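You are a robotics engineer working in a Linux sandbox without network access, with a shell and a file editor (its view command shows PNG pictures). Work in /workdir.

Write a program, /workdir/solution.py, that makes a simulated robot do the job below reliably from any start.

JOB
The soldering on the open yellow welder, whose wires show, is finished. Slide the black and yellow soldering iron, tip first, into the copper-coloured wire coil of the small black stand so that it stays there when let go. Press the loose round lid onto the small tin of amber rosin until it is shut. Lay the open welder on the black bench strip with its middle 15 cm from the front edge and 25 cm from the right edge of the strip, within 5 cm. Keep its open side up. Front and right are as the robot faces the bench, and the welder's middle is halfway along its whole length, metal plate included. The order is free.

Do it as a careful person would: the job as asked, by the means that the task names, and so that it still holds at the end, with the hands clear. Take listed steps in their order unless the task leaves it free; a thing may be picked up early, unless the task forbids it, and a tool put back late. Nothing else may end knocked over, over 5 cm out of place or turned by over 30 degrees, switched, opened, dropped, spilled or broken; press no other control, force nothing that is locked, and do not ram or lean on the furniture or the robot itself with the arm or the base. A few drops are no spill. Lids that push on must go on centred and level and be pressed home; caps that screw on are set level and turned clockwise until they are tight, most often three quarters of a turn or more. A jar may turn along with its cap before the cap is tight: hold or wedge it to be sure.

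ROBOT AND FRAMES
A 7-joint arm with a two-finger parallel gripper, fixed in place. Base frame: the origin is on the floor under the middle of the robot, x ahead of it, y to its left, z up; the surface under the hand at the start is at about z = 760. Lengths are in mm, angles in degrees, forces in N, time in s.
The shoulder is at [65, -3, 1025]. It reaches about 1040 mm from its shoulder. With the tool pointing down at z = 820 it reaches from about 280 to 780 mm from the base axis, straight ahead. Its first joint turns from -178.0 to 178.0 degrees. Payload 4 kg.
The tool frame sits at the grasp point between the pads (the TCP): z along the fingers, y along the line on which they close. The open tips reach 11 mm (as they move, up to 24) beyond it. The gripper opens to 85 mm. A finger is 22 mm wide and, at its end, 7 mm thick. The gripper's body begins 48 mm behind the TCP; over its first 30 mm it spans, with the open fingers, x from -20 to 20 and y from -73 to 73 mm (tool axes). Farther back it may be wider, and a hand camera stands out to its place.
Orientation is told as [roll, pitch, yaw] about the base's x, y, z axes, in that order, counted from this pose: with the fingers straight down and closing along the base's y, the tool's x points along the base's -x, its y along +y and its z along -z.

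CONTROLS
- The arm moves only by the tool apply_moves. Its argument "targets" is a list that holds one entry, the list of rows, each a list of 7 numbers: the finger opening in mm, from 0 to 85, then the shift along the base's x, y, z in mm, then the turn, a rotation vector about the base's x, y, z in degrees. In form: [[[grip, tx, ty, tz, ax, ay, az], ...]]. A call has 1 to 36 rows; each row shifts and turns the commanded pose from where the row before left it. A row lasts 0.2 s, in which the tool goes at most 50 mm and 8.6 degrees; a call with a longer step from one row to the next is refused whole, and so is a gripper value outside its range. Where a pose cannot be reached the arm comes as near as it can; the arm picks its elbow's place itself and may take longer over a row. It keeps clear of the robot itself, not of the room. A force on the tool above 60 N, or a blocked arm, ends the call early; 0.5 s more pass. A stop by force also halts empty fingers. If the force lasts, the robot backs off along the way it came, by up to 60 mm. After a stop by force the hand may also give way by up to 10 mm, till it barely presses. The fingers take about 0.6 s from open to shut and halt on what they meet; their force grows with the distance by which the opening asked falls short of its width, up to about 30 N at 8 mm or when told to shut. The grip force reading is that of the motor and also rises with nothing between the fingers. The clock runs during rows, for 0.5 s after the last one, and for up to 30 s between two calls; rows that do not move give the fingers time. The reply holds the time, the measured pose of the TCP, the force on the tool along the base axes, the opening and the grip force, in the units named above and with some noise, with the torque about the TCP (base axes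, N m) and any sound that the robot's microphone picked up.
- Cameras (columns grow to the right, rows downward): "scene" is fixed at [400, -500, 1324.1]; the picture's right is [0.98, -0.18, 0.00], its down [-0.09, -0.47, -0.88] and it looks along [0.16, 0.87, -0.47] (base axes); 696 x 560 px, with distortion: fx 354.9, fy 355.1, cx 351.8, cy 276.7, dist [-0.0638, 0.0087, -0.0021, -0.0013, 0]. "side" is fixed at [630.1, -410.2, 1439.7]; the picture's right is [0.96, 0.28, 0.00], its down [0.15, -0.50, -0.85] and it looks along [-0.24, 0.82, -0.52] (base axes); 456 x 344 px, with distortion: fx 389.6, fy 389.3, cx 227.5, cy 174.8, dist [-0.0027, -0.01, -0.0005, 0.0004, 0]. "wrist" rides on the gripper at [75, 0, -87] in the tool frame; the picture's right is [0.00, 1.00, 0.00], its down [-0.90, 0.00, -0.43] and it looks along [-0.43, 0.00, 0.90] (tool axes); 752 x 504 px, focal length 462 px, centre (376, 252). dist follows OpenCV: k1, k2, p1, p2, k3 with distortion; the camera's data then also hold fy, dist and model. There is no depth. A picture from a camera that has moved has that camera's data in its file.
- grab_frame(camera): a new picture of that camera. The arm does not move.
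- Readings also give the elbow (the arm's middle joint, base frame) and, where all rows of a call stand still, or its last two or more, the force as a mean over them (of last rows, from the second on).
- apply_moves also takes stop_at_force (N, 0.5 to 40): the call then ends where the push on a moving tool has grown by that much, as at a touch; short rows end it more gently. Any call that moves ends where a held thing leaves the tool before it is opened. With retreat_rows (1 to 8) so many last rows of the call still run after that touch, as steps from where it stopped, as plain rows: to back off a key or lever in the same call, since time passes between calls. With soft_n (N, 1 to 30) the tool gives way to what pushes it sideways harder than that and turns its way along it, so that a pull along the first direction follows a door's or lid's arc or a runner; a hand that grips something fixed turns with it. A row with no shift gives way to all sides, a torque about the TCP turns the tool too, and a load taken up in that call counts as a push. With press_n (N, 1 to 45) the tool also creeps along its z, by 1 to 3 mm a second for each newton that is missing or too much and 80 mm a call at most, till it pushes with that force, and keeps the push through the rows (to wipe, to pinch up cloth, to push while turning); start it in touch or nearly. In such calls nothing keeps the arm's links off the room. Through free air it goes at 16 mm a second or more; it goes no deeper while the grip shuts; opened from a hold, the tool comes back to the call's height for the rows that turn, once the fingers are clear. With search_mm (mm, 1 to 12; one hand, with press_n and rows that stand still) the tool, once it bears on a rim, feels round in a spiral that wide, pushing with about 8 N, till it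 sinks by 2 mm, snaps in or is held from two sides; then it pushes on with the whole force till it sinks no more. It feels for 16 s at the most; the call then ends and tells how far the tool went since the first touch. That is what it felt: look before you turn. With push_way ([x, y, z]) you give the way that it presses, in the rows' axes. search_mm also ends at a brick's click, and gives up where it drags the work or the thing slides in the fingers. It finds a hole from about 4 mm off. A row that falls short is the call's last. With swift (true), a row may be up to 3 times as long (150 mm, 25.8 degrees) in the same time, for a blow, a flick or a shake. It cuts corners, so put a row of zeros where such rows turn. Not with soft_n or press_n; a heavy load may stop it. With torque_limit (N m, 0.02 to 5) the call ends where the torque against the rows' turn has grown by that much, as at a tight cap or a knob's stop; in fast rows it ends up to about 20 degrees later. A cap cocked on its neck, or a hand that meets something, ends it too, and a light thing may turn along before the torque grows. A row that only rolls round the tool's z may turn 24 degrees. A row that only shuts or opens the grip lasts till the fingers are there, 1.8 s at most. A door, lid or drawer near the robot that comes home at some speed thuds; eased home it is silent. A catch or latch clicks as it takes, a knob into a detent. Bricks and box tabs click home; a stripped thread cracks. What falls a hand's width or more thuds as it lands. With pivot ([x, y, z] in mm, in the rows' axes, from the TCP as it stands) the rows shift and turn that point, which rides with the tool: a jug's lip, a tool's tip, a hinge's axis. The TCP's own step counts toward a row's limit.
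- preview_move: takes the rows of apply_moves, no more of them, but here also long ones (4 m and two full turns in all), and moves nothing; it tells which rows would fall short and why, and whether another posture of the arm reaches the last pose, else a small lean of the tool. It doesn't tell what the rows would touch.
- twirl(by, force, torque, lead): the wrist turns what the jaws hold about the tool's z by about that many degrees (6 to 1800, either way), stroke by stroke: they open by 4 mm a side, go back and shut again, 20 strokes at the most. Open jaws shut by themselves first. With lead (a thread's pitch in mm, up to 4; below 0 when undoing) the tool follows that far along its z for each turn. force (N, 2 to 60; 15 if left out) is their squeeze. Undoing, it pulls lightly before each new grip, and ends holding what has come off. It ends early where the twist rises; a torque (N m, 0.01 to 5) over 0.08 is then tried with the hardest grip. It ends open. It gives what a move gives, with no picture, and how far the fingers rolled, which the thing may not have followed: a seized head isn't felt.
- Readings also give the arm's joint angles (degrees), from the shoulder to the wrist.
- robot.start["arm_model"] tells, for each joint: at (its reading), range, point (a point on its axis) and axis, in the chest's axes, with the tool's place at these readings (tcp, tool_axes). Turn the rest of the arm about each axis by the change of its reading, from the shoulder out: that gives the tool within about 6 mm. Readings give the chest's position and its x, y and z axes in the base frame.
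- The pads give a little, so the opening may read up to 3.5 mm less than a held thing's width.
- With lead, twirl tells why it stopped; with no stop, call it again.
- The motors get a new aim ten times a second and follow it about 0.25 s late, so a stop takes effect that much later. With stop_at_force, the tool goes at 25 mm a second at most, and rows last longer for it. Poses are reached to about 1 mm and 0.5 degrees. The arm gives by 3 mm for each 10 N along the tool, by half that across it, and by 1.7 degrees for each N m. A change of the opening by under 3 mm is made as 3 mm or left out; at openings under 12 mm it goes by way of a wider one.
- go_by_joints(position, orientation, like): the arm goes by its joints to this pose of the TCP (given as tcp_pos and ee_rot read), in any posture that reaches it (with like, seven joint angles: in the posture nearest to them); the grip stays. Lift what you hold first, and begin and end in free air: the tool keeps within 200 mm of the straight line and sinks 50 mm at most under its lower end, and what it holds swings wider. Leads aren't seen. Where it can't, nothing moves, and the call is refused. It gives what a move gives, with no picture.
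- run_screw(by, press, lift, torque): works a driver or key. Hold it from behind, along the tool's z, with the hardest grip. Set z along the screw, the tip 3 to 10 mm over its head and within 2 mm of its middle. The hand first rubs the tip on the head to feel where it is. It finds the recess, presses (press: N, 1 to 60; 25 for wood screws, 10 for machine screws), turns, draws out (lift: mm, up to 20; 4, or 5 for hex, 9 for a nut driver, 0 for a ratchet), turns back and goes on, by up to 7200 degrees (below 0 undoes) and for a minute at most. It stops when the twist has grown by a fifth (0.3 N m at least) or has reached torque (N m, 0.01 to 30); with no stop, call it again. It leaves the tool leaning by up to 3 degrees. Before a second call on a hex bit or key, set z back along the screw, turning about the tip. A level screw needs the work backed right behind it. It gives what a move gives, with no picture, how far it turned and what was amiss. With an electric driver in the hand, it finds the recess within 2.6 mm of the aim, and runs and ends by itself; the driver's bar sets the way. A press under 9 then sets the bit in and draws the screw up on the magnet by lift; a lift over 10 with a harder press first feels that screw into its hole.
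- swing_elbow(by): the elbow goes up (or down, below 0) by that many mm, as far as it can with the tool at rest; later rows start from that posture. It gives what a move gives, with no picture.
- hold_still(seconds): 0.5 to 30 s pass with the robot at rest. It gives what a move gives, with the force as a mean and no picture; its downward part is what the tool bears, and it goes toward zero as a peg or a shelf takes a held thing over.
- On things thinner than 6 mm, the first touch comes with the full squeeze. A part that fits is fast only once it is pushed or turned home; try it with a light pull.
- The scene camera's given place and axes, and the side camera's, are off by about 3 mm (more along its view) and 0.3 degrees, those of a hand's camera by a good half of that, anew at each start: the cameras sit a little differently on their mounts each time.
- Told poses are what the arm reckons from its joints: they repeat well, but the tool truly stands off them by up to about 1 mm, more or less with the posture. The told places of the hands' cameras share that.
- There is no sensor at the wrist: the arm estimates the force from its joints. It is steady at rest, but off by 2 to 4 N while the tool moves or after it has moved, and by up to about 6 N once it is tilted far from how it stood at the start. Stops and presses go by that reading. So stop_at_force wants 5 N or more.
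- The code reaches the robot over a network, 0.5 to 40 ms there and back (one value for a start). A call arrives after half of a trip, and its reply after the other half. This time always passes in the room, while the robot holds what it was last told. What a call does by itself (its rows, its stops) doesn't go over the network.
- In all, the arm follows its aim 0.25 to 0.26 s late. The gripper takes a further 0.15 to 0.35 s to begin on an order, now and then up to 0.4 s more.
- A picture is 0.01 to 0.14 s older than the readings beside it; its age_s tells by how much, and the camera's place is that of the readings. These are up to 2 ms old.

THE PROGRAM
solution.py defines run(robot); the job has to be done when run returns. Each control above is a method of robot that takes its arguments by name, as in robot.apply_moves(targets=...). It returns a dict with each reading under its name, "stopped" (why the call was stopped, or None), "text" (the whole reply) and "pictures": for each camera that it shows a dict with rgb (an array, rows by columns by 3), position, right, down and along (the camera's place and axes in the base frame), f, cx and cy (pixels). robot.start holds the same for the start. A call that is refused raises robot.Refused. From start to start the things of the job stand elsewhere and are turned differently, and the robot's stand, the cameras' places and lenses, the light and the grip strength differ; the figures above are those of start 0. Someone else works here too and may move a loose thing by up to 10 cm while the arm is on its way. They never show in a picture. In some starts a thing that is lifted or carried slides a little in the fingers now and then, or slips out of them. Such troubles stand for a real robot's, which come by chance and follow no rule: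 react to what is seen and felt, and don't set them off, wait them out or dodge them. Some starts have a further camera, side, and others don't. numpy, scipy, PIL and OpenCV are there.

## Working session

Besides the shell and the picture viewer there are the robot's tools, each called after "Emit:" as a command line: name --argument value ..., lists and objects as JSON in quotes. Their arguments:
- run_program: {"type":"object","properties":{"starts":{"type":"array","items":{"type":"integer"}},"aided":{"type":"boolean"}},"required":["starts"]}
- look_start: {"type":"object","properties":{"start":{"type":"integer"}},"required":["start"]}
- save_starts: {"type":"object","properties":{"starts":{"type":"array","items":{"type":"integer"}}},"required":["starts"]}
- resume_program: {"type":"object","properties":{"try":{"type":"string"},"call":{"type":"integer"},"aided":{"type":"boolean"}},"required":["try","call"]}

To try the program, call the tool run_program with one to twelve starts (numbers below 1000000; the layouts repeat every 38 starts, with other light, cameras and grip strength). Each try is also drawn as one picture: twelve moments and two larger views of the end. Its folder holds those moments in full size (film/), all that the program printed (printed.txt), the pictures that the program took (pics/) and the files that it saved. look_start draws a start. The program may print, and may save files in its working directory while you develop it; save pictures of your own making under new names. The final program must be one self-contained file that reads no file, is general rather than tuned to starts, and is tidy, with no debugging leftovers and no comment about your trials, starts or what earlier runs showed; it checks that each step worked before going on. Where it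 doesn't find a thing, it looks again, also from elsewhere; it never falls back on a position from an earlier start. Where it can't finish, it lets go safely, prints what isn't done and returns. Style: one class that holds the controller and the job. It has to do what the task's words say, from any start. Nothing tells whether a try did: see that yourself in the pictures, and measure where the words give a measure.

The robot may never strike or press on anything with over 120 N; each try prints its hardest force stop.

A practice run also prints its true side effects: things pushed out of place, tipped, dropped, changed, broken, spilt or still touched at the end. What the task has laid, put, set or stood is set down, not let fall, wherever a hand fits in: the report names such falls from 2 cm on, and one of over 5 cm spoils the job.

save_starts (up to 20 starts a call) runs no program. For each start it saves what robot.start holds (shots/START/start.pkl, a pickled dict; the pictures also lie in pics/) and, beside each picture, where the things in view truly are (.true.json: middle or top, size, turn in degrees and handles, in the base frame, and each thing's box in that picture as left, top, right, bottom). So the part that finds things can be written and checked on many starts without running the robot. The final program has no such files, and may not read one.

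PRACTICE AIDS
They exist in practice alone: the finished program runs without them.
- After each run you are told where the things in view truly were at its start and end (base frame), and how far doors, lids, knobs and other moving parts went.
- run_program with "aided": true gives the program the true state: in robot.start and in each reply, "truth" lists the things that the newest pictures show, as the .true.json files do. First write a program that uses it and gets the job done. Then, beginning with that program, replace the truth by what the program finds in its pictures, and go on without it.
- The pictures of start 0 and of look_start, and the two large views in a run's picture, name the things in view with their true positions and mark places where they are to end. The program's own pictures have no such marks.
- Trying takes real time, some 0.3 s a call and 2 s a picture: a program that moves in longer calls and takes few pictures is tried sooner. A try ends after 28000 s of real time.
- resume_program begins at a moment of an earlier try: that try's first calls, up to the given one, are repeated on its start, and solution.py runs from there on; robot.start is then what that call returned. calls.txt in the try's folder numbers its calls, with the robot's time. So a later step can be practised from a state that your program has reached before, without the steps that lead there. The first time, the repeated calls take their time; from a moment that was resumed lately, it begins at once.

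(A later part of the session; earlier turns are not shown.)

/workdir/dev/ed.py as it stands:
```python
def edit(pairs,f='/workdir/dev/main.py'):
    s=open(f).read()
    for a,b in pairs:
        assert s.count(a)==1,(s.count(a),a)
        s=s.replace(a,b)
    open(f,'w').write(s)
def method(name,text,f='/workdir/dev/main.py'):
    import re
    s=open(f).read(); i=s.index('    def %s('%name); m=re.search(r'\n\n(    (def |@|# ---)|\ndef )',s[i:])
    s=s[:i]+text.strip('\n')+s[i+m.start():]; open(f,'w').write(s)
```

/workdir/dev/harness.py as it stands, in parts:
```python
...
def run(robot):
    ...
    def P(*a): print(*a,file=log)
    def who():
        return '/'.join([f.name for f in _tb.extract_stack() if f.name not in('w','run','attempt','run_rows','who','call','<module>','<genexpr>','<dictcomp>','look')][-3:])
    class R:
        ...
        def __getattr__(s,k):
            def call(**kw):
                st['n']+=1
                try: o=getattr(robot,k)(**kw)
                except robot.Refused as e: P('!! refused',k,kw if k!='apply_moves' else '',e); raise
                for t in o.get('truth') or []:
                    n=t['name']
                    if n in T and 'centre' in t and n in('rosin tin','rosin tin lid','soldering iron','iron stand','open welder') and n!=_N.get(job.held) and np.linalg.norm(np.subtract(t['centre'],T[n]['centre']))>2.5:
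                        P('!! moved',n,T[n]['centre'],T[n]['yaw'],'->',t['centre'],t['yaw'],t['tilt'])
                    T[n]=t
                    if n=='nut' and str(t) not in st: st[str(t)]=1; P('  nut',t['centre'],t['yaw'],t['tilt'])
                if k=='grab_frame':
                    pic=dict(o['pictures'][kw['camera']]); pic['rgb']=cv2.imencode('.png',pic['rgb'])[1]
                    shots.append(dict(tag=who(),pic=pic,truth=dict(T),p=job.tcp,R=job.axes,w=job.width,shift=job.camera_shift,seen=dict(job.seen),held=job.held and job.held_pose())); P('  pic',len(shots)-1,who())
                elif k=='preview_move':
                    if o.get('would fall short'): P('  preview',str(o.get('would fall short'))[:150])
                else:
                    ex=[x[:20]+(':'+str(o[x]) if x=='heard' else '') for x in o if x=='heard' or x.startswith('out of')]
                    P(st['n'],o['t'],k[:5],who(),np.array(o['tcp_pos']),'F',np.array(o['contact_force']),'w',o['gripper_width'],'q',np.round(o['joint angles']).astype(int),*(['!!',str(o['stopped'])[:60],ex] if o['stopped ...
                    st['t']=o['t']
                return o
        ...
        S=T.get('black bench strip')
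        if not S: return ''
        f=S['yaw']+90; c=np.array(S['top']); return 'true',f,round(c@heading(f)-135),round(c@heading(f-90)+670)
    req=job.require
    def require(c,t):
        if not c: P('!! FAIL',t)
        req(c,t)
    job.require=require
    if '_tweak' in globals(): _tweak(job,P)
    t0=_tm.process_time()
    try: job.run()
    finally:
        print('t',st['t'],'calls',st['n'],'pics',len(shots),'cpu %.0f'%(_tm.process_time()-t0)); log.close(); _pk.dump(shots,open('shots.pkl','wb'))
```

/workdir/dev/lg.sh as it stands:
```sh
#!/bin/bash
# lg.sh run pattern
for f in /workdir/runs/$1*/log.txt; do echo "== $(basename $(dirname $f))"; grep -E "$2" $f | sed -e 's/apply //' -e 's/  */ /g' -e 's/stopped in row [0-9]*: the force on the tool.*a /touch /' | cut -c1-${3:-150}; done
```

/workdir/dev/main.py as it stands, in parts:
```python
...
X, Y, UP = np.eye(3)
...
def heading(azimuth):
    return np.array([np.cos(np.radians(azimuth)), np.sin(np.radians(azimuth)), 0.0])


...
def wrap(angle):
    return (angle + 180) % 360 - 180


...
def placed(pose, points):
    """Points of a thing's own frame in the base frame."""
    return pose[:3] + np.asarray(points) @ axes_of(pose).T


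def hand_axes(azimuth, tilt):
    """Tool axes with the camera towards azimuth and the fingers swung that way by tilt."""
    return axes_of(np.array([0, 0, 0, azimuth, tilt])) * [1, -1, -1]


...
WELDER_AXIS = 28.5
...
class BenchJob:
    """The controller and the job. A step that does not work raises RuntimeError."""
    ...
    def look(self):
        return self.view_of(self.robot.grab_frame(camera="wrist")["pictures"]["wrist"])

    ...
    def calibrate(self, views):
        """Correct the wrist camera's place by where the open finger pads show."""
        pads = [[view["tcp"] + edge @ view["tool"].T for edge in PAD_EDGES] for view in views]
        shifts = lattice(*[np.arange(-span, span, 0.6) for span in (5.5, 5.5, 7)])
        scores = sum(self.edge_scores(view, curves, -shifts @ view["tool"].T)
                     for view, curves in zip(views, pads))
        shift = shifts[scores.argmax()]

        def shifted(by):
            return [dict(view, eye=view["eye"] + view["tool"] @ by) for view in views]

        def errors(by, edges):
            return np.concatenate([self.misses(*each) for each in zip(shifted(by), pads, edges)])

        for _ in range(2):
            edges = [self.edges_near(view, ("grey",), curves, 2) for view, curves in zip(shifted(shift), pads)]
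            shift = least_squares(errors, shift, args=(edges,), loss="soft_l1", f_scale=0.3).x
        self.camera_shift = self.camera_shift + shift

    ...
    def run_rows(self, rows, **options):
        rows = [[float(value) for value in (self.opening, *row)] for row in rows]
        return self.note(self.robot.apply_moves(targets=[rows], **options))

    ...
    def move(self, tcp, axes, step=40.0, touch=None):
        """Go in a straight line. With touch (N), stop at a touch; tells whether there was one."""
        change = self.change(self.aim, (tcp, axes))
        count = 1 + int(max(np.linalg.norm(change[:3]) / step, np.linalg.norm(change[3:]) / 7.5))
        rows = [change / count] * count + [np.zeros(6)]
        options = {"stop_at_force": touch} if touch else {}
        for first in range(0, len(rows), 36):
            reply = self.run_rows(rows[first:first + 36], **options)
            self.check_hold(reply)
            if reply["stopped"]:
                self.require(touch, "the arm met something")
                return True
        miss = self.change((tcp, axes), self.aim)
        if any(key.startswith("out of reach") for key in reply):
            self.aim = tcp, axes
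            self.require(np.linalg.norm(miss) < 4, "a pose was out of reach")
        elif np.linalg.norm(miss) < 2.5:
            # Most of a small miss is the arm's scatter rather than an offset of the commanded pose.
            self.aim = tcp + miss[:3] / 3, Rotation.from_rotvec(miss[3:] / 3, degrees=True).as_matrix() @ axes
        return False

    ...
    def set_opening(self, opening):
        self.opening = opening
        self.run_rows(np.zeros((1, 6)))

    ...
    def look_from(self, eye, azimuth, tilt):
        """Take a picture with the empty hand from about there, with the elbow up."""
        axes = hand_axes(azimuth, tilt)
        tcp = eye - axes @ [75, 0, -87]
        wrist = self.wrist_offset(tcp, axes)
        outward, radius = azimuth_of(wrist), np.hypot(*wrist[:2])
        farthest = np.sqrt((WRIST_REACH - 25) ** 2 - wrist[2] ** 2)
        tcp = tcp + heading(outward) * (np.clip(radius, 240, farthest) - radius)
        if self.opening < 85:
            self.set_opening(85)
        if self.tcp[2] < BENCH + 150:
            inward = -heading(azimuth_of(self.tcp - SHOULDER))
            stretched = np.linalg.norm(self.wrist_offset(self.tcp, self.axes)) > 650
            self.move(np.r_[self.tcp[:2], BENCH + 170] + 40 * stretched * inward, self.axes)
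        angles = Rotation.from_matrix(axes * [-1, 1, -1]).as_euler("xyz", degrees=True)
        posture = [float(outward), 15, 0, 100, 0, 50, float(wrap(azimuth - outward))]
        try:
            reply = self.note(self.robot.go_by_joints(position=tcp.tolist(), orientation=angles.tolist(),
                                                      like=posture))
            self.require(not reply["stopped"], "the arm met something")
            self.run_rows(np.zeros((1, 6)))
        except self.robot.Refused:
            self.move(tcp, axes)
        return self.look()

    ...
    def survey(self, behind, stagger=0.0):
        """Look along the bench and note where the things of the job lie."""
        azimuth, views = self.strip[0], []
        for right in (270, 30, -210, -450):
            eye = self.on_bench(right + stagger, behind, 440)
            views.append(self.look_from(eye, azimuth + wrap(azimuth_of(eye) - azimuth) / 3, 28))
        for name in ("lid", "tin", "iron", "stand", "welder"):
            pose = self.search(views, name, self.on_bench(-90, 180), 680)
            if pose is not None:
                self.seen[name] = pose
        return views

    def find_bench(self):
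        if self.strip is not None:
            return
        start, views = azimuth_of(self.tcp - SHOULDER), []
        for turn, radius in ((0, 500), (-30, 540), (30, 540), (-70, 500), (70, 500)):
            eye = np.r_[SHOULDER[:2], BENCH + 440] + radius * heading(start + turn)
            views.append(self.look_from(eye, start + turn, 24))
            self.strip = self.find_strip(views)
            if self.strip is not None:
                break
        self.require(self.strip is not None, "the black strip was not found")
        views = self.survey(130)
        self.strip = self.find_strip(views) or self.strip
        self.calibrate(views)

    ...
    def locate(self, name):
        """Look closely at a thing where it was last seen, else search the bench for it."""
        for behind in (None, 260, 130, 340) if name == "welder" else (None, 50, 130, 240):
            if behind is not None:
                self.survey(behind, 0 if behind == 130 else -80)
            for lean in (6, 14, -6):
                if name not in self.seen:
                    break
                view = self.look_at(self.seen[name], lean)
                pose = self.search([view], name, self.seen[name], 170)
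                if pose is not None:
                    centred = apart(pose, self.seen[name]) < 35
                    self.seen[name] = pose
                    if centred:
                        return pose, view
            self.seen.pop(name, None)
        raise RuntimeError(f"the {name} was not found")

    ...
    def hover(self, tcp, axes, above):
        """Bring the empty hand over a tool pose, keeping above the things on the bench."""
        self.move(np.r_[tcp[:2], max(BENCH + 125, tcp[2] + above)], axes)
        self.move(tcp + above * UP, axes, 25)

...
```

View /workdir/pics/a.png

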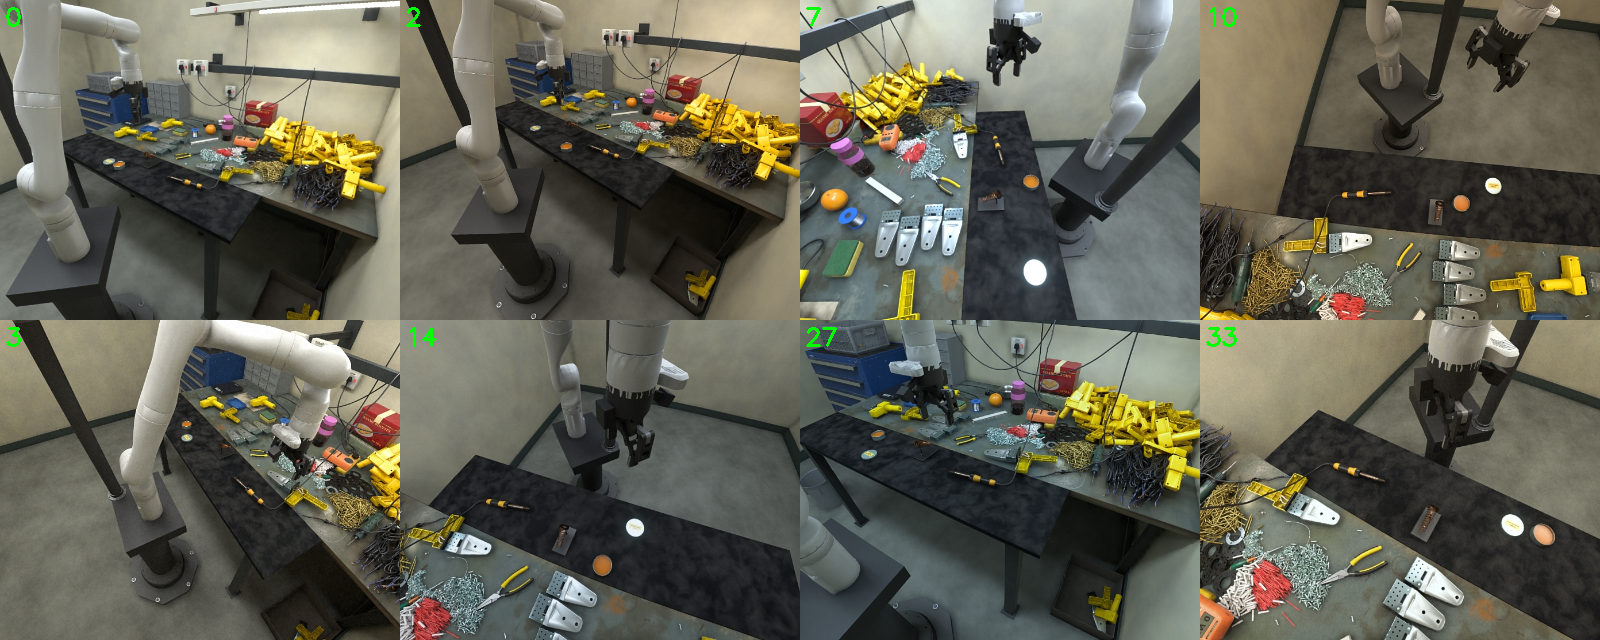

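```bash
cd /workdir/dev; cat > /tmp/e3.py <<'E'
from ed import *
edit([("""        posture = [float(outward), 15, 0, 100, 0, 50, float(wrap(azimuth - outward))]
""","""        lean = max(outward - 65, 0)
        posture = np.r_[outward - 1.5 * lean, 15 + 0.4 * lean, -1.5 * lean, 100, 0, 50, wrap(azimuth - outward)]
"""),("like=posture))","like=posture.tolist()))"),
('''"""Take a picture with the empty hand from about there, with the elbow up."""''','''"""Take a picture from about there, with the elbow up and away from the post on the left."""'''),
("""            self.move(tcp, axes)
        return self.look()""","""            self.move(tcp, axes, 25)
        return self.look()"""),
("""            if reply["stopped"]:
                self.require(touch""","""            if "robot's body" in str(reply["stopped"]) and step > 6:
                # Slower rows give the elbow time to swing aside.
                return self.move(tcp, axes, step / 3, touch)
            if reply["stopped"]:
                self.require(touch"""),
("(270, 30, -210, -450)","(240, 25, -190, -405)"),("0 if behind == 130 else -80","0 if behind == 130 else 70"),
("""        if self.strip is not None:
            return
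        start, views""","""        if self.camera_shift.any():
            return
        start, views"""),
("""    def find_bench(self):
""",'''    def find_bench(self):
        """Find the strip and the things and calibrate the camera, unless that has been done."""
'''),
("self.camera_shift = self.camera_shift + shift","self.camera_shift = shift"),
])
edit([("""    if '_tweak' in globals()""","""    def nuts(tag):
        S=T.get('black bench strip')
        if not S: return
        f=S['yaw']+90; c=np.array(S['top']); B=np.array([heading(f-90),heading(f)])
        job.look_from(c+np.array([460,245])@B+200*UP,f-14,53)
        ref=(np.array([[763,414,0],[768,408.4,0],[762.6,432,0],[774.6,433,0],[760,458.4,0],[743,474,0]])-[187,527,0])@np.array([heading(-45),heading(45)]).T; yaw=[-149,-112,110,67,-109,67]; out=[]
        for t in robot.hold_still(seconds=0.5)['truth']:
            if t['name']=='nut':
                d=np.linalg.norm(ref-B@(t['centre']-c),axis=1); k=d.argmin(); out.append('%d:%.0f/%.0f/%d'%(k,d[k],wrap(t['yaw']-f+45-yaw[k]),t['tilt']))
        P('NUTS',tag,*sorted(out))
    if globals().get('_NUTS'):
        lw=job.lay_welder
        def lw2():
            if 'nuts' in st: return lw()
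            st['nuts']=1; nuts('before'); lw(); nuts('after')
        job.lay_welder=lw2
    if '_tweak' in globals()"""),
("""                    if n=='nut' and str(t) not in st: st[str(t)]=1; P('  nut',t['centre'],t['yaw'],t['tilt'])
""",""),
("                st['n']+=1\n","                st['n']+=1; w0=_tm.time()\n"),
("P(st['n'],o['t'],k[:5],who()","P(st['n'],o['t'],'x%.1f'%((_tm.time()-w0)/max(o['t']-st['t'],.1)),k[:5],who()")],'harness.py')
E
PYTHONPATH=. python3 /tmp/e3.py; (cat main.py harness.py; echo "_NUTS=1") > ../solution.py
```

```text
(no output)
```

Emit:
run_program --starts '[5,0,11,12,13,14,16,17]' --aided true

```text
start 5: the program ran to its end; ended at 198 s after 143 calls; force stops 0; side effects: iron stand was pushed out of place; picture: runs/015_start5/film.png
truly, at the start (base frame, mm): soldering iron middle [462.0, 290.0, 773.0], turned 54.0 degrees; iron stand coil top [318.0, 530.0, 795.0], turned -136.0 degrees; rosin tin middle [210.0, 637.0, 770.0], turned -119.0 degrees; open welder middle [646.0, 330.0, 786.0], turned -34.0 degrees; black bench strip top [187.0, 527.0, 760.0], turned -45.0 degrees; rosin tin lid middle [56.0, 580.0, 764.0], turned -45.0 degrees; iron stand middle [297.0, 509.0, 804.0], turned -45.0 degrees
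truly, at the end (base frame, mm): soldering iron middle [327.0, 441.0, 840.0], turned 8.0 degrees; iron stand coil top [290.0, 505.0, 795.0], turned -60.0 degrees; rosin tin middle [211.0, 639.0, 770.0], turned -119.0 degrees; open welder middle [503.0, 218.0, 786.0], turned -34.0 degrees; black bench strip top [187.0, 527.0, 760.0], turned -45.0 degrees; stripped cord end middle [690.0, 242.0, 763.0], turned 162.0 degrees; cord tail middle [745.0, 233.0, 766.0]; solder wire middle [660.0, 431.0, 761.0], turned -45.0 degrees; iron stand middle [305.0, 480.0, 804.0], turned 31.0 degrees; strain relief middle [800.0, 227.0, 768.0], turned -6.0 degrees; long-nose pliers middle [516.0, 564.0, 766.0], turned 10.0 degrees; long bolt middle [834.0, 259.0, 763.0], turned 64.0 degrees; long bolt middle [786.0, 403.0, 763.0], turned -154.0 degrees
truly, parts that move: pliers handle turns from 0 (shut) to 28 (open) degrees: 0 at the start, 0 to 0 on the way, -0 at the end
Done: the tin is shut, the iron is in its stand and the welder is in its place.
t 198.4 calls 141 pics 37 cpu 11

start 0: the program ran to its end; ended at 198 s after 140 calls; force stops 0; side effects: none; picture: runs/015_start0/film.png
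truly, at the start (base frame, mm): soldering iron middle [462.0, 290.0, 773.0], turned 54.0 degrees; iron stand coil top [318.0, 530.0, 795.0], turned -136.0 degrees; rosin tin middle [125.0, 513.0, 770.0], turned -166.0 degrees; open welder middle [646.0, 330.0, 786.0], turned -34.0 degrees; black bench strip top [187.0, 527.0, 760.0], turned -45.0 degrees; iron stand middle [297.0, 509.0, 804.0], turned -45.0 degrees; short screw middle [484.0, 477.0, 762.0], turned -25.0 degrees; long-nose pliers middle [516.0, 564.0, 766.0], turned 10.0 degrees; heater plate middle [322.0, 664.0, 771.0], turned -47.0 degrees; pliers handle middle [488.0, 587.0, 766.0], turned to 0.0 degrees (shut 0.0, open 28.0); rosin tin lid middle [57.0, 580.0, 764.0], turned -45.0 degrees
truly, at the end (base frame, mm): soldering iron middle [328.0, 443.0, 840.0], turned 6.0 degrees; iron stand coil top [292.0, 508.0, 795.0], turned -61.0 degrees; rosin tin middle [125.0, 514.0, 770.0], turned -166.0 degrees; open welder middle [503.0, 222.0, 786.0], turned -34.0 degrees; black bench strip top [187.0, 527.0, 760.0], turned -45.0 degrees; stripped cord end middle [690.0, 241.0, 763.0], turned 162.0 degrees; cord tail middle [745.0, 232.0, 766.0]; iron stand middle [306.0, 482.0, 804.0], turned 30.0 degrees; strain relief middle [800.0, 227.0, 768.0], turned -6.0 degrees; long-nose pliers middle [516.0, 564.0, 766.0], turned 10.0 degrees; long bolt middle [834.0, 258.0, 763.0], turned 64.0 degrees; long bolt middle [786.0, 403.0, 763.0], turned -154.0 degrees; pliers handle middle [488.0, 587.0, 766.0], turned to -0.0 degrees (shut 0.0, open 28.0); long bolt middle [802.0, 384.0, 763.0], turned -104.0 degrees
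truly, parts that move: pliers handle turns from 0 (shut) to 28 (open) degrees: 0 at the start, 0 to 0 on the way, -0 at the end
Done: the tin is shut, the iron is in its stand and the welder is in its place.
t 197.9 calls 138 pics 37 cpu 11

start 11: the program ran to its end; ended at 235 s after 160 calls; force stops 0; side effects: iron stand was pushed out of place; picture: runs/015_start11/film.png
truly, at the start (base frame, mm): soldering iron middle [426.0, 325.0, 773.0], turned 54.0 degrees; iron stand coil top [283.0, 565.0, 795.0], turned -136.0 degrees; rosin tin middle [68.0, 695.0, 770.0], turned -124.0 degrees; open welder middle [611.0, 365.0, 786.0], turned -34.0 degrees; black bench strip top [152.0, 562.0, 760.0], turned -45.0 degrees; stripped cord end middle [655.0, 277.0, 763.0], turned 162.0 degrees; short screw middle [449.0, 513.0, 762.0], turned -25.0 degrees; cord tail middle [710.0, 268.0, 766.0]
truly, at the end (base frame, mm): soldering iron middle [303.0, 474.0, 840.0], turned 8.0 degrees; iron stand coil top [254.0, 530.0, 795.0], turned -49.0 degrees; rosin tin middle [67.0, 696.0, 770.0], turned -124.0 degrees; open welder middle [469.0, 252.0, 786.0], turned -34.0 degrees; black bench strip top [152.0, 562.0, 760.0], turned -45.0 degrees; cord tail middle [710.0, 268.0, 766.0]; iron stand middle [274.0, 507.0, 804.0], turned 42.0 degrees; strain relief middle [765.0, 263.0, 768.0], turned -6.0 degrees; long-nose pliers middle [481.0, 600.0, 766.0], turned 10.0 degrees
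truly, parts that move: pliers handle turns from 0 (shut) to 28 (open) degrees: 0 at the start, 0 to 0 on the way, -0 at the end
Setback: the iron slipped out of the fingers.
Done: the tin is shut, the iron is in its stand and the welder is in its place.
t 235.4 calls 158 pics 42 cpu 13

start 12: the program ran to its end; ended at 206 s after 148 calls; force stops 0; side effects: iron stand was pushed out of place; picture: runs/015_start12/film.png
truly, at the start (base frame, mm): soldering iron middle [462.0, 219.0, 773.0], turned 54.0 degrees; iron stand coil top [318.0, 459.0, 795.0], turned -136.0 degrees; rosin tin middle [340.0, 330.0, 770.0], turned -132.0 degrees; open welder middle [646.0, 259.0, 786.0], turned -34.0 degrees; black bench strip top [187.0, 456.0, 760.0], turned -45.0 degrees; stripped cord end middle [690.0, 171.0, 763.0], turned 162.0 degrees; cord tail middle [745.0, 162.0, 766.0]; short screw middle [484.0, 407.0, 762.0], turned -25.0 degrees; solder wire middle [661.0, 360.0, 761.0], turned -45.0 degrees
truly, at the end (base frame, mm): soldering iron middle [329.0, 375.0, 840.0], turned -2.0 degrees; iron stand coil top [304.0, 445.0, 795.0], turned -71.0 degrees; rosin tin middle [341.0, 330.0, 770.0], turned -132.0 degrees; open welder middle [503.0, 149.0, 786.0], turned -34.0 degrees; black bench strip top [187.0, 456.0, 760.0], turned -45.0 degrees; rosin tin lid middle [341.0, 330.0, 779.0], turned -80.0 degrees; stripped cord end middle [690.0, 171.0, 763.0], turned 162.0 degrees; cord tail middle [745.0, 162.0, 766.0]; solder wire middle [661.0, 360.0, 761.0], turned -45.0 degrees; iron stand middle [314.0, 416.0, 804.0], turned 20.0 degrees; strain relief middle [800.0, 157.0, 768.0], turned -6.0 degrees; long-nose pliers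 middle [516.0, 493.0, 766.0], turned 10.0 degrees; long bolt middle [834.0, 188.0, 763.0], turned 64.0 degrees; long bolt middle [786.0, 333.0, 763.0], turned -154.0 degrees
truly, parts that move: pliers handle turns from 0 (shut) to 28 (open) degrees: 0 at the start, 0 to 0 on the way, -0 at the end
Done: the tin is shut, the iron is in its stand and the welder is in its place.
t 206.4 calls 146 pics 38 cpu 11

start 13: the program ran to its end; ended at 206 s after 149 calls; force stops 0; side effects: none; picture: runs/015_start13/film.png
truly, at the start (base frame, mm): soldering iron middle [532.0, 290.0, 773.0], turned 54.0 degrees; iron stand coil top [389.0, 530.0, 795.0], turned -136.0 degrees; rosin tin middle [296.0, 579.0, 770.0], turned -12.0 degrees; open welder middle [717.0, 330.0, 786.0], turned -34.0 degrees; black bench strip top [258.0, 527.0, 760.0], turned -45.0 degrees; rosin tin lid middle [127.0, 580.0, 764.0], turned -45.0 degrees; iron stand middle [368.0, 509.0, 804.0], turned -45.0 degrees; heater plate middle [393.0, 664.0, 771.0], turned -47.0 degrees
truly, at the end (base frame, mm): soldering iron middle [378.0, 451.0, 840.0], turned -10.0 degrees; iron stand coil top [382.0, 525.0, 795.0], turned -93.0 degrees; rosin tin middle [297.0, 582.0, 770.0], turned -12.0 degrees; open welder middle [570.0, 221.0, 786.0], turned -34.0 degrees; black bench strip top [258.0, 527.0, 760.0], turned -45.0 degrees; stripped cord end middle [761.0, 241.0, 763.0], turned 162.0 degrees; cord tail middle [816.0, 232.0, 766.0]; solder wire middle [731.0, 431.0, 761.0], turned -45.0 degrees; iron stand middle [380.0, 495.0, 804.0], turned -2.0 degrees; strain relief middle [871.0, 227.0, 768.0], turned -6.0 degrees; long-nose pliers middle [587.0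, 564.0, 766.0], turned 10.0 degrees; long bolt middle [905.0, 258.0, 763.0], turned 64.0 degrees; long bolt middle [857.0, 403.0, 763.0], turned -154.0 degrees
truly, parts that move: pliers handle turns from 0 (shut) to 28 (open) degrees: 0 at the start, 0 to 0 on the way, -0 at the end; driver socket switch turns from -12 (shut) to 12 (open) degrees: 12 at the start, 12 to 12 on the way, 12 at the end; iron socket switch turns from -12 (shut) to 12 (open) degrees: -12 at the start, -12 to -12 on the way, -12 at the end
Done: the tin is shut, the iron is in its stand and the welder is in its place.
t 206.4 calls 147 pics 40 cpu 14

start 14: the program ran to its end; ended at 195 s after 139 calls; force stops 0; side effects: iron stand was pushed out of place; picture: runs/015_start14/film.png
truly, at the start (base frame, mm): soldering iron middle [462.0, 290.0, 773.0], turned 54.0 degrees; iron stand coil top [318.0, 530.0, 795.0], turned -136.0 degrees; rosin tin middle [214.0, 637.0, 770.0], turned -19.0 degrees; open welder middle [646.0, 330.0, 786.0], turned -34.0 degrees; black bench strip top [187.0, 527.0, 760.0], turned -45.0 degrees; rosin tin lid middle [56.0, 580.0, 764.0], turned -45.0 degrees; iron stand middle [297.0, 509.0, 804.0], turned -45.0 degrees; heater plate middle [322.0, 664.0, 771.0], turned -47.0 degrees
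truly, at the end (base frame, mm): soldering iron middle [336.0, 441.0, 840.0], turned 17.0 degrees; iron stand coil top [300.0, 506.0, 795.0], turned -62.0 degrees; rosin tin middle [215.0, 640.0, 770.0], turned -19.0 degrees; open welder middle [500.0, 221.0, 786.0], turned -34.0 degrees; black bench strip top [187.0, 527.0, 760.0], turned -45.0 degrees; stripped cord end middle [690.0, 242.0, 763.0], turned 162.0 degrees; cord tail middle [745.0, 233.0, 766.0]; iron stand middle [314.0, 480.0, 804.0], turned 29.0 degrees; solder wire middle [660.0, 431.0, 761.0], turned -45.0 degrees; housing screw middle [602.0, 492.0, 762.0], turned 42.0 degrees; short screw middle [585.0, 502.0, 762.0], turned -47.0 degrees; strain relief middle [800.0, 227.0, 768.0], turned -6.0 degrees; long-nose pliers middle [516.0, 564.0, 766.0], turned 10.0 degrees; long bolt middle [834.0, 259.0, 763.0], turned 64.0 degrees; long bolt middle [786.0, 404.0, 763.0], turned -154.0 degrees
truly, parts that move: pliers handle turns from 0 (shut) to 28 (open) degrees: 0 at the start, 0 to 0 on the way, -0 at the end
Done: the tin is shut, the iron is in its stand and the welder is in its place.
t 194.5 calls 137 pics 37 cpu 10

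start 16: the program ran to its end; ended at 228 s after 157 calls; force stops 0; side effects: iron stand was pushed out of place; picture: runs/015_start16/film.png
truly, at the start (base frame, mm): soldering iron middle [462.0, 290.0, 773.0], turned 54.0 degrees; iron stand coil top [318.0, 530.0, 795.0], turned -136.0 degrees; rosin tin middle [247.0, 370.0, 770.0], turned -82.0 degrees; open welder middle [646.0, 330.0, 786.0], turned -34.0 degrees; black bench strip top [187.0, 527.0, 760.0], turned -45.0 degrees; short screw middle [484.0, 477.0, 762.0], turned -25.0 degrees; iron stand middle [297.0, 509.0, 804.0], turned -45.0 degrees; iron cord middle [714.0, 538.0, 1037.0]
truly, at the end (base frame, mm): soldering iron middle [321.0, 441.0, 840.0], turned 3.0 degrees; iron stand coil top [279.0, 502.0, 795.0], turned -55.0 degrees; rosin tin middle [247.0, 370.0, 770.0], turned -82.0 degrees; open welder middle [508.0, 212.0, 786.0], turned -37.0 degrees; black bench strip top [187.0, 527.0, 760.0], turned -45.0 degrees; rosin tin lid middle [247.0, 370.0, 779.0], turned -72.0 degrees; cord tail middle [745.0, 232.0, 766.0]; iron stand middle [296.0, 477.0, 804.0], turned 36.0 degrees; strain relief middle [800.0, 227.0, 768.0], turned -6.0 degrees; long-nose pliers middle [516.0, 564.0, 766.0], turned 10.0 degrees
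truly, parts that move: pliers handle turns from 0 (shut) to 28 (open) degrees: 0 at the start, 0 to 0 on the way, -0 at the end
Setback: the iron slipped out of the fingers.
Done: the tin is shut, the iron is in its stand and the welder is in its place.
t 227.7 calls 155 pics 41 cpu 11

start 17: the program ran to its end; ended at 304 s after 235 calls; force stops 0; side effects: iron stand was pushed out of place; picture: runs/015_start17/film.png
truly, at the start (base frame, mm): soldering iron middle [497.0, 255.0, 773.0], turned 54.0 degrees; iron stand coil top [354.0, 495.0, 795.0], turned -136.0 degrees; rosin tin middle [189.0, 663.0, 770.0], turned 43.0 degrees; open welder middle [681.0, 294.0, 786.0], turned -34.0 degrees; black bench strip top [223.0, 492.0, 760.0], turned -45.0 degrees; stripped cord end middle [726.0, 206.0, 763.0], turned 162.0 degrees
truly, at the end (base frame, mm): soldering iron middle [371.0, 405.0, 840.0], turned 12.0 degrees; iron stand coil top [319.0, 457.0, 795.0], turned -45.0 degrees; rosin tin middle [188.0, 665.0, 770.0], turned 42.0 degrees; open welder middle [536.0, 184.0, 786.0], turned -34.0 degrees; black bench strip top [223.0, 492.0, 760.0], turned -45.0 degrees; stripped cord end middle [726.0, 206.0, 763.0], turned 162.0 degrees; cord tail middle [781.0, 197.0, 766.0]; iron stand middle [340.0, 436.0, 804.0], turned 46.0 degrees; solder wire middle [696.0, 396.0, 761.0], turned -45.0 degrees; strain relief middle [835.0, 192.0, 768.0], turned -6.0 degrees; long-nose pliers middle [552.0, 529.0, 766.0], turned 10.0 degrees; long bolt middle [869.0, 223.0, 763.0], turned 64.0 degrees; long bolt middle [821.0, 368.0, 763.0], turned -154.0 degrees
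truly, parts that move: pliers handle turns from 0 (shut) to 28 (open) degrees: 0 at the start, 0 to 0 on the way, -0 at the end
Setback: the lid has slid in the fingers.
Setback: the lid has slid in the fingers.
Done: the tin is shut, the iron is in its stand and the welder is in its place.
t 303.7 calls 233 pics 55 cpu 14
```

```bash
cd /workdir/dev; ./lg.sh 015 'NUTS|FAIL|refused|blocked' 110; grep -E "^[0-9]+ " ../runs/015_start0/log.txt | awk '{printf "%s ",$3}'
```

```text
== 015_start0
NUTS before 0:0/0/0 1:0/0/0 2:0/0/0 3:1/0/0 4:0/0/0 5:0/0/0
NUTS after 0:0/0/0 1:0/0/0 2:0/0/0 3:0/1/0 4:0/0/0 5:0/0/0
== 015_start11
NUTS before 0:1/0/0 1:0/0/0 2:1/0/0 3:0/0/0 4:1/0/0 5:1/0/0
NUTS after 0:1/0/0 1:1/0/0 2:1/0/0 3:1/1/0 4:1/0/0 5:1/0/0
== 015_start12
!! refused go_by_joints {'position': [20.66905284410942, 453.0854452871289, 960.0162969544087], 'orientation':
NUTS before 0:1/0/0 1:0/0/0 2:0/0/0 3:0/0/0 4:1/0/0 5:0/0/0
NUTS after 0:1/0/0 1:1/0/0 2:0/0/0 3:0/4/0 4:1/0/0 5:0/0/0
== 015_start13
NUTS before 0:0/0/0 1:0/0/0 2:0/0/0 3:1/0/0 4:0/0/0 5:0/0/0
NUTS after 0:0/0/0 1:0/0/0 2:1/0/0 3:0/0/0 4:0/0/0 5:0/0/0
== 015_start14
NUTS before 0:0/0/0 1:0/0/0 2:0/0/0 3:0/0/0 4:1/0/0 5:0/0/0
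NUTS after 0:0/0/0 1:0/0/0 2:0/0/0 3:0/1/0 4:1/0/0 5:0/0/0
== 015_start16
NUTS before 0:0/0/0 1:0/0/0 2:0/0/0 3:1/0/0 4:0/0/0 5:0/0/0
NUTS after 0:0/0/0 1:0/0/0 2:0/0/0 3:0/1/0 4:0/0/0 5:0/0/0
== 015_start17
!! FAIL the lid has slid in the fingers
!! FAIL the lid has slid in the fingers
NUTS before 0:0/0/0 1:0/0/0 2:1/0/0 3:1/0/0 4:0/0/0 5:1/0/0
NUTS after 0:2/2/0 1:1/1/0 2:1/0/0 3:2/2/0 4:0/0/0 5:1/0/0
== 015_start5
NUTS before 0:0/0/0 1:0/0/0 2:0/0/0 3:0/0/0 4:1/0/0 5:0/0/0
NUTS after 0:2/2/0 1:0/-1/0 2:1/1/0 3:5/9/36 4:1/0/0 5:0/0/0
x0.7 x1.5 x0.7 x1.2 x1.0 x1.6 x0.7 x0.7 x0.9 x1.5 x0.7 x1.4 x0.7 x0.8 x0.7 x1.9 x0.7 x0.7 x0.7 x1.0 x1.2 x1.4 x1.4 x1.5 x1.5 x1.3 x2.1 x1.2 x0.7 x0.7 x0.9 x0.8 x0.7 x1.4 x0.7 x1.0 x1.4 x1.8 x1.3 x0.8 x1.2 x0.8 x0.8 x0.8 x1.4 x0.7 x1.5 x0.7 x1.9 x2.8 x2.7 x3.2 x3.2 x3.0 x2.9 x3.3 x2.6 x2.6 x2.8 x2.4 x1.6 x0.7 x0.8 x0.9 x1.9 x3.2 x1.5 x2.9 x1.8 x0.7 x1.2 x0.7 x0.8 x0.8 x1.6 x14.6 x9.0 x7.6 x6.9 x7.1 x7.4 x6.9 x7.0 x6.4 x7.0 x3.8 x6.8 x8.9 x6.3 x6.3 x6.8 x6.5 x6.5 x7.4 x6.0 x7.0 
```

```bash
cd /workdir/dev; for s in 0 13 17; do grep -A1 -E "moved iron stand" ../runs/015_start$s/log.txt | sed -e 's/  */ /g' | cut -c1-150; echo; done; for s in 0 5 17; do grep -E "^[0-9]+ " ../runs/015_start$s/log.txt | awk '{x=substr($3,2)+0; if(x>5&&!f){print prev; print; f=1}; prev=$0}' | sed -e 's/  */ /g' | cut -c1-130; done; ./lg.sh 015 'lay_welder/(take|carry)|lay_down' 100 | awk '/==/{printf "\n%s ",$2} !/==/{printf "%s%s ",$3,$0~/touch|stop/?"!":""}'
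```

```text
!! moved iron stand [297.0, 509.0, 804.0] -45.0 -> [306.0, 482.0, 804.0] 30.0 0
99 135.9 x2.9 go_by lay_welder/find_right_edge/look_from [426.9 304.4 988.8] F [ 0.3 -0.7 -1.9] w 85.3 q [ 96 33 37 106 45 55 -119]

!! moved iron stand [368.0, 509.0, 804.0] -45.0 -> [380.0, 495.0, 804.0] -2.0 0
99 132.1 x2.5 go_by lay_welder/find_right_edge/look_from [460.1 338.6 988.7] F [-2.3 0.4 0.1] w 85.1 q [ 90 37 33 97 44 57 -115]

!! moved iron stand [333.0, 474.0, 804.0] -45.0 -> [340.0, 436.0, 804.0] 46.0 0
193 240.2 x2.9 go_by lay_welder/find_right_edge/look_from [423.3 301.4 988.8] F [-2.5 0.3 -1.1] w 85.0 q [ 97 33 37 107 45 55 -120]

110 154.7 x1.6 apply lay_welder/take/set_opening [634.6 372.7 784.5] F [-2.4 -1.7 0.7] w 62.0 q [ 51 65 32 54 -17 62 -64]
111 156.2 x14.6 apply lay_welder/carry/move [635.2 372.7 806.2] F [-0.6 0.7 -4.3] w 62.0 q [ 51 63 32 52 -16 64 -64]
112 152.9 x1.6 apply lay_welder/take/set_opening [633.9 371.4 785.9] F [-0.3 0.8 5. ] w 62.3 q [ 51 64 32 54 -16 61 -63]
113 154.4 x14.4 apply lay_welder/carry/move [633.6 371.9 807.4] F [ 2.4 1.9 -0.5] w 62.3 q [ 51 63 32 53 -16 63 -63]
204 259.1 x1.4 apply lay_welder/take/set_opening [669.1 335.6 785.5] F [-1. -0.8 3.6] w 62.0 q [ 46 65 29 52 -14 61 -61]
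205 260.7 x14.7 apply lay_welder/carry/move [669.9 336.3 806.9] F [-0.6 0.4 -3.5] w 62.0 q [ 46 64 31 51 -16 63 -60]

015_start0 x1.6 x14.6 x9.0 x7.6 x6.9 x7.1 
015_start11 x1.5 x13.0 x9.0 x7.9 x8.8 x7.2 x7.6 
015_start12 x1.9 x12.1 x8.6 x7.8 x7.1 x7.8 x7.4 
015_start13 x1.7 x13.4 x8.7 x7.8 x7.3 x7.8 
015_start14 x1.8 x13.5 x8.5 x7.8 x7.3 x8.0 
015_start16 x1.4 x13.6 x9.3 x7.6 x7.7 x6.7 x7.3 
015_start17 x1.7 x1.8 x1.1 x0.7 x1.6 x1.5 x1.5 x0.8 x1.4 x14.7 x8.0 x8.5 x7.8 x7.1 x7.7 
015_start5 x1.6 x14.4 x9.0 x8.8 x9.4 x7.3 x7.6 
```

```bash
cd /workdir/dev; for s in 5 17 12; do awk '/lay_welder\/take/{f=1} f&&/apply/{print} f&&/release\/set_opening/{exit}' ../runs/015_start$s/log.txt | sed -e 's/ q \[[^]]*\]*//' -e 's/  */ /g' -e 's/apply [a-z_]*\///' -e 's/: the force.*//' | cut -d' ' -f4- | cut -c1-100; echo; done; cat > x_nut.py <<'E'

def run(robot):
    T={t['name']:t for t in robot.start['truth']}; log=open('log.txt','w'); N=[]
    job=BenchJob(robot)
    def watch(tag,n):
        out=[]
        for _ in range(n):
            c=0
            for t in robot.hold_still(seconds=2.5 if n>1 else 0.5)['truth']:
                if t['name']=='open welder': z=t['centre'][2]
                if t['name']!='nut': continue
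                v=np.r_[t['centre'],t['yaw'],t['tilt']]; k=[i for i,m in enumerate(N) if np.linalg.norm(m[:3]-v[:3])<4]
                if k: c+=np.abs(N[k[0]]-v).sum(); N[k[0]]=v
                else: N.append(v)
            out.append(int(c))
        print(tag,z,*out,end=' | ',file=log,flush=True)
    t=T['open welder']; welder=np.r_[t['centre'],t['yaw'],0]; cage=placed(welder,[-32,WELDER_AXIS,-1]); axes=hand_axes(welder[3],15)
    job.look_from(np.r_[welder[:2]-40,1070],35,24); job.hover(cage,axes,65); job.look(); watch('pre',1)
    job.move(cage,axes,12); job.set_opening(0); job.move(cage+10*UP,axes,6); job.move(cage,axes,6); job.set_opening(85)
    watch('open',10)
    job.set_opening(0); job.move(cage+22*UP,axes,6); watch('held',10)
    job.move(cage,axes,6); job.set_opening(85); watch('open',4)
E
cat main.py x_nut.py > ../solution.py
```

```text
take/set_opening [633.9 371.4 785.9] F [-0.3 0.8 5. ] w 62.3
carry/move [633.6 371.9 807.4] F [ 2.4 1.9 -0.5] w 62.3
carry/move [489.4 259.7 807.4] F [ 0.9 0.5 -3.2] w 61.9
feel/move [490.3 259.6 785.6] F [1.3 0.3 0.2] w 61.9 !! stopped in row 7
feel/move [490.6 259.7 785.6] F [1.1 0.7 1.1] w 61.9
release/set_opening [490.7 259.9 784.8] F [0.8 1.1 2. ] w 85.0

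take/set_opening [669.1 335.6 785.5] F [-1. -0.8 3.6] w 62.0
carry/move [669.9 336.3 806.9] F [-0.6 0.4 -3.5] w 62.0
carry/move [524.6 224.9 807.8] F [ 0.1 0.2 -3.2] w 62.0
feel/move [524.7 225.2 785.5] F [0. 0. 0.1] w 62.0 !! stopped in row 7
feel/move [524.2 225.3 785.5] F [ 0.9 -0.4 3. ] w 62.0
release/set_opening [524.1 225.4 784.5] F [ 0.2 -1. 2.8] w 85.0

take/set_opening [636.2 300.4 784.8] F [0. 0.8 2. ] w 62.0
carry/move [636.8 300. 807.2] F [-1.2 0.7 -2.7] w 62.0
carry/move [491.1 190.6 806.9] F [-1.1 0.3 2. ] w 62.0
feel/move [491.4 190.5 806.8] F [-1.2 -0.1 1.8] w 62.0 !! stopped in row 3
feel/move [491.6 190.5 806.8] F [-1. -1.4 0.6] w 62.0 !! stopped in row 4
release/set_opening [491.9 190.6 806.9] F [-1. -1. 1.3] w 85.2
```

Emit:
run_program --starts '[5,0,14,17]' --aided true

```text
start 5: the program ran to its end; ended at 95 s after 40 calls; force stops 0; side effects: nut tipped; picture: runs/016_start5/film.png
truly, at the start (base frame, mm): soldering iron middle [462.0, 290.0, 773.0], turned 54.0 degrees; iron stand coil top [318.0, 530.0, 795.0], turned -136.0 degrees; rosin tin middle [210.0, 637.0, 770.0], turned -119.0 degrees; open welder middle [646.0, 330.0, 786.0], turned -34.0 degrees; black bench strip top [187.0, 527.0, 760.0], turned -45.0 degrees; rosin tin lid middle [56.0, 580.0, 764.0], turned -45.0 degrees; iron stand middle [297.0, 509.0, 804.0], turned -45.0 degrees
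truly, at the end (base frame, mm): soldering iron middle [462.0, 290.0, 773.0], turned 54.0 degrees; iron stand coil top [318.0, 530.0, 795.0], turned -136.0 degrees; rosin tin middle [210.0, 637.0, 770.0], turned -119.0 degrees; open welder middle [646.0, 331.0, 786.0], turned -34.0 degrees; black bench strip top [187.0, 527.0, 760.0], turned -45.0 degrees; solder wire middle [660.0, 431.0, 761.0], turned -45.0 degrees; stripped cord end middle [690.0, 242.0, 763.0], turned 162.0 degrees; long bolt middle [786.0, 403.0, 763.0], turned -154.0 degrees; long bolt middle [802.0, 385.0, 763.0], turned -104.0 degrees; long bolt middle [806.0, 371.0, 763.0], turned 74.0 degrees; cord tail middle [745.0, 233.0, 766.0]; clamp ring middle [835.0, 409.0, 768.0], turned -71.0 degrees; small screwdriver middle [770.0, 483.0, 765.0], turned -169.0 degrees; fibre gasket middle [842.0, 432.0, 764.0], turned 93.0 degrees; fibre gasket middle [839.0, 445.0, 767.0], turned -30.0 degrees; strain relief middle [800.0, 227.0, 768.0], turned -6.0 degrees

start 0: the program ran to its end; ended at 98 s after 40 calls; force stops 0; side effects: none; picture: runs/016_start0/film.png
truly, at the start (base frame, mm): soldering iron middle [462.0, 290.0, 773.0], turned 54.0 degrees; iron stand coil top [318.0, 530.0, 795.0], turned -136.0 degrees; rosin tin middle [125.0, 513.0, 770.0], turned -166.0 degrees; open welder middle [646.0, 330.0, 786.0], turned -34.0 degrees; black bench strip top [187.0, 527.0, 760.0], turned -45.0 degrees; iron stand middle [297.0, 509.0, 804.0], turned -45.0 degrees; short screw middle [484.0, 477.0, 762.0], turned -25.0 degrees; long-nose pliers middle [516.0, 564.0, 766.0], turned 10.0 degrees; heater plate middle [322.0, 664.0, 771.0], turned -47.0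 degrees; pliers handle middle [488.0, 587.0, 766.0], turned to 0.0 degrees (shut 0.0, open 28.0); rosin tin lid middle [57.0, 580.0, 764.0], turned -45.0 degrees
truly, at the end (base frame, mm): soldering iron middle [462.0, 290.0, 773.0], turned 54.0 degrees; iron stand coil top [318.0, 530.0, 795.0], turned -136.0 degrees; rosin tin middle [125.0, 513.0, 770.0], turned -166.0 degrees; open welder middle [646.0, 330.0, 786.0], turned -34.0 degrees; black bench strip top [187.0, 527.0, 760.0], turned -45.0 degrees; solder wire middle [661.0, 431.0, 761.0], turned -45.0 degrees; stripped cord end middle [690.0, 241.0, 763.0], turned 162.0 degrees; long bolt middle [786.0, 403.0, 763.0], turned -154.0 degrees; long bolt middle [802.0, 385.0, 763.0], turned -105.0 degrees; long bolt middle [807.0, 371.0, 763.0], turned 75.0 degrees; cord tail middle [745.0, 232.0, 766.0]; clamp ring middle [835.0, 409.0, 768.0], turned -71.0 degrees; small screwdriver middle [770.0, 483.0, 765.0], turned -169.0 degrees; fibre gasket middle [842.0, 431.0, 764.0], turned 93.0 degrees; fibre gasket middle [839.0, 445.0, 767.0], turned -30.0 degrees; strain relief middle [800.0, 227.0, 768.0], turned -6.0 degrees
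truly, parts that move: pliers handle turns from 0 (shut) to 28 (open) degrees: 0 at the start, 0 to 0 on the way, 0 at the end

start 14: the program ran to its end; ended at 95 s after 40 calls; force stops 0; side effects: nut tipped; picture: runs/016_start14/film.png
truly, at the start (base frame, mm): soldering iron middle [462.0, 290.0, 773.0], turned 54.0 degrees; iron stand coil top [318.0, 530.0, 795.0], turned -136.0 degrees; rosin tin middle [214.0, 637.0, 770.0], turned -19.0 degrees; open welder middle [646.0, 330.0, 786.0], turned -34.0 degrees; black bench strip top [187.0, 527.0, 760.0], turned -45.0 degrees; rosin tin lid middle [56.0, 580.0, 764.0], turned -45.0 degrees; iron stand middle [297.0, 509.0, 804.0], turned -45.0 degrees; heater plate middle [322.0, 664.0, 771.0], turned -47.0 degrees
truly, at the end (base frame, mm): soldering iron middle [462.0, 290.0, 773.0], turned 54.0 degrees; iron stand coil top [318.0, 530.0, 795.0], turned -136.0 degrees; rosin tin middle [214.0, 637.0, 770.0], turned -19.0 degrees; open welder middle [647.0, 331.0, 786.0], turned -34.0 degrees; black bench strip top [187.0, 527.0, 760.0], turned -45.0 degrees; solder wire middle [660.0, 431.0, 761.0], turned -45.0 degrees; housing screw middle [602.0, 492.0, 762.0], turned 42.0 degrees; short screw middle [585.0, 503.0, 762.0], turned -49.0 degrees; stripped cord end middle [690.0, 242.0, 763.0], turned 162.0 degrees; long bolt middle [786.0, 403.0, 763.0], turned -153.0 degrees; long bolt middle [802.0, 385.0, 763.0], turned -105.0 degrees; long bolt middle [807.0, 371.0, 763.0], turned 74.0 degrees; cord tail middle [745.0, 233.0, 766.0]; clamp ring middle [835.0, 409.0, 768.0], turned -71.0 degrees; small screwdriver middle [770.0, 483.0, 765.0], turned -169.0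 degrees; fibre gasket middle [842.0, 432.0, 764.0], turned 93.0 degrees

start 17: the program ran to its end; ended at 97 s after 40 calls; force stops 0; side effects: nut tipped; picture: runs/016_start17/film.png
truly, at the start (base frame, mm): soldering iron middle [497.0, 255.0, 773.0], turned 54.0 degrees; iron stand coil top [354.0, 495.0, 795.0], turned -136.0 degrees; rosin tin middle [189.0, 663.0, 770.0], turned 43.0 degrees; open welder middle [681.0, 294.0, 786.0], turned -34.0 degrees; black bench strip top [223.0, 492.0, 760.0], turned -45.0 degrees; stripped cord end middle [726.0, 206.0, 763.0], turned 162.0 degrees
truly, at the end (base frame, mm): soldering iron middle [497.0, 255.0, 773.0], turned 54.0 degrees; iron stand coil top [354.0, 495.0, 795.0], turned -136.0 degrees; rosin tin middle [189.0, 663.0, 770.0], turned 43.0 degrees; open welder middle [682.0, 295.0, 786.0], turned -34.0 degrees; black bench strip top [223.0, 492.0, 760.0], turned -45.0 degrees; solder wire middle [696.0, 396.0, 761.0], turned -45.0 degrees; long bolt middle [821.0, 368.0, 763.0], turned -154.0 degrees; long bolt middle [837.0, 350.0, 763.0], turned -105.0 degrees; long bolt middle [842.0, 335.0, 763.0], turned 74.0 degrees; cord tail middle [781.0, 197.0, 766.0]; clamp ring middle [870.0, 374.0, 768.0], turned -71.0 degrees; small screwdriver middle [805.0, 448.0, 765.0], turned -169.0 degrees; fibre gasket middle [878.0, 396.0, 764.0], turned 93.0 degrees; fibre gasket middle [874.0, 410.0, 767.0], turned -30.0 degrees; strain relief middle [835.0, 192.0, 768.0], turned -6.0 degrees; fibre gasket middle [884.0, 418.0, 763.0], turned 101.0 degrees
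```

```bash
cd /workdir/runs; for r in 016*; do echo $r $(cat $r/log.txt); done
```

```text
016_start0 pre 786.0 0 | open 786.0 0 0 0 0 0 0 0 0 0 0 | held 807.0 0 0 0 0 0 0 0 0 0 0 | open 786.0 0 0 0 0 |
016_start14 pre 786.0 0 | open 786.0 0 0 0 0 0 0 0 0 0 0 | held 807.0 1 0 0 0 0 0 0 1 7 0 | open 786.0 0 2 28 38 |
016_start17 pre 786.0 0 | open 786.0 0 0 0 0 0 0 0 0 0 0 | held 808.0 0 0 0 0 0 0 15 17 123 0 | open 786.0 0 0 0 0 |
016_start5 pre 786.0 0 | open 786.0 0 0 0 0 0 0 0 0 0 0 | held 807.0 1 0 0 0 0 0 0 9 21 22 | open 786.0 28 19 31 28 |
```

```bash
cd /workdir/dev; python3 - <<'E'
s=open('x_nut.py').read()
s=s[:s.index("    watch('open',10)")]+"""    watch('open',26)
    job.set_opening(58); job.run_rows(np.zeros((2,6))); job.move(cage+22*UP,axes,6); watch('soft',14)
"""
open('x_nut.py','w').write(s)
E
cat main.py x_nut.py > ../solution.py
```

```text
(no output)
```

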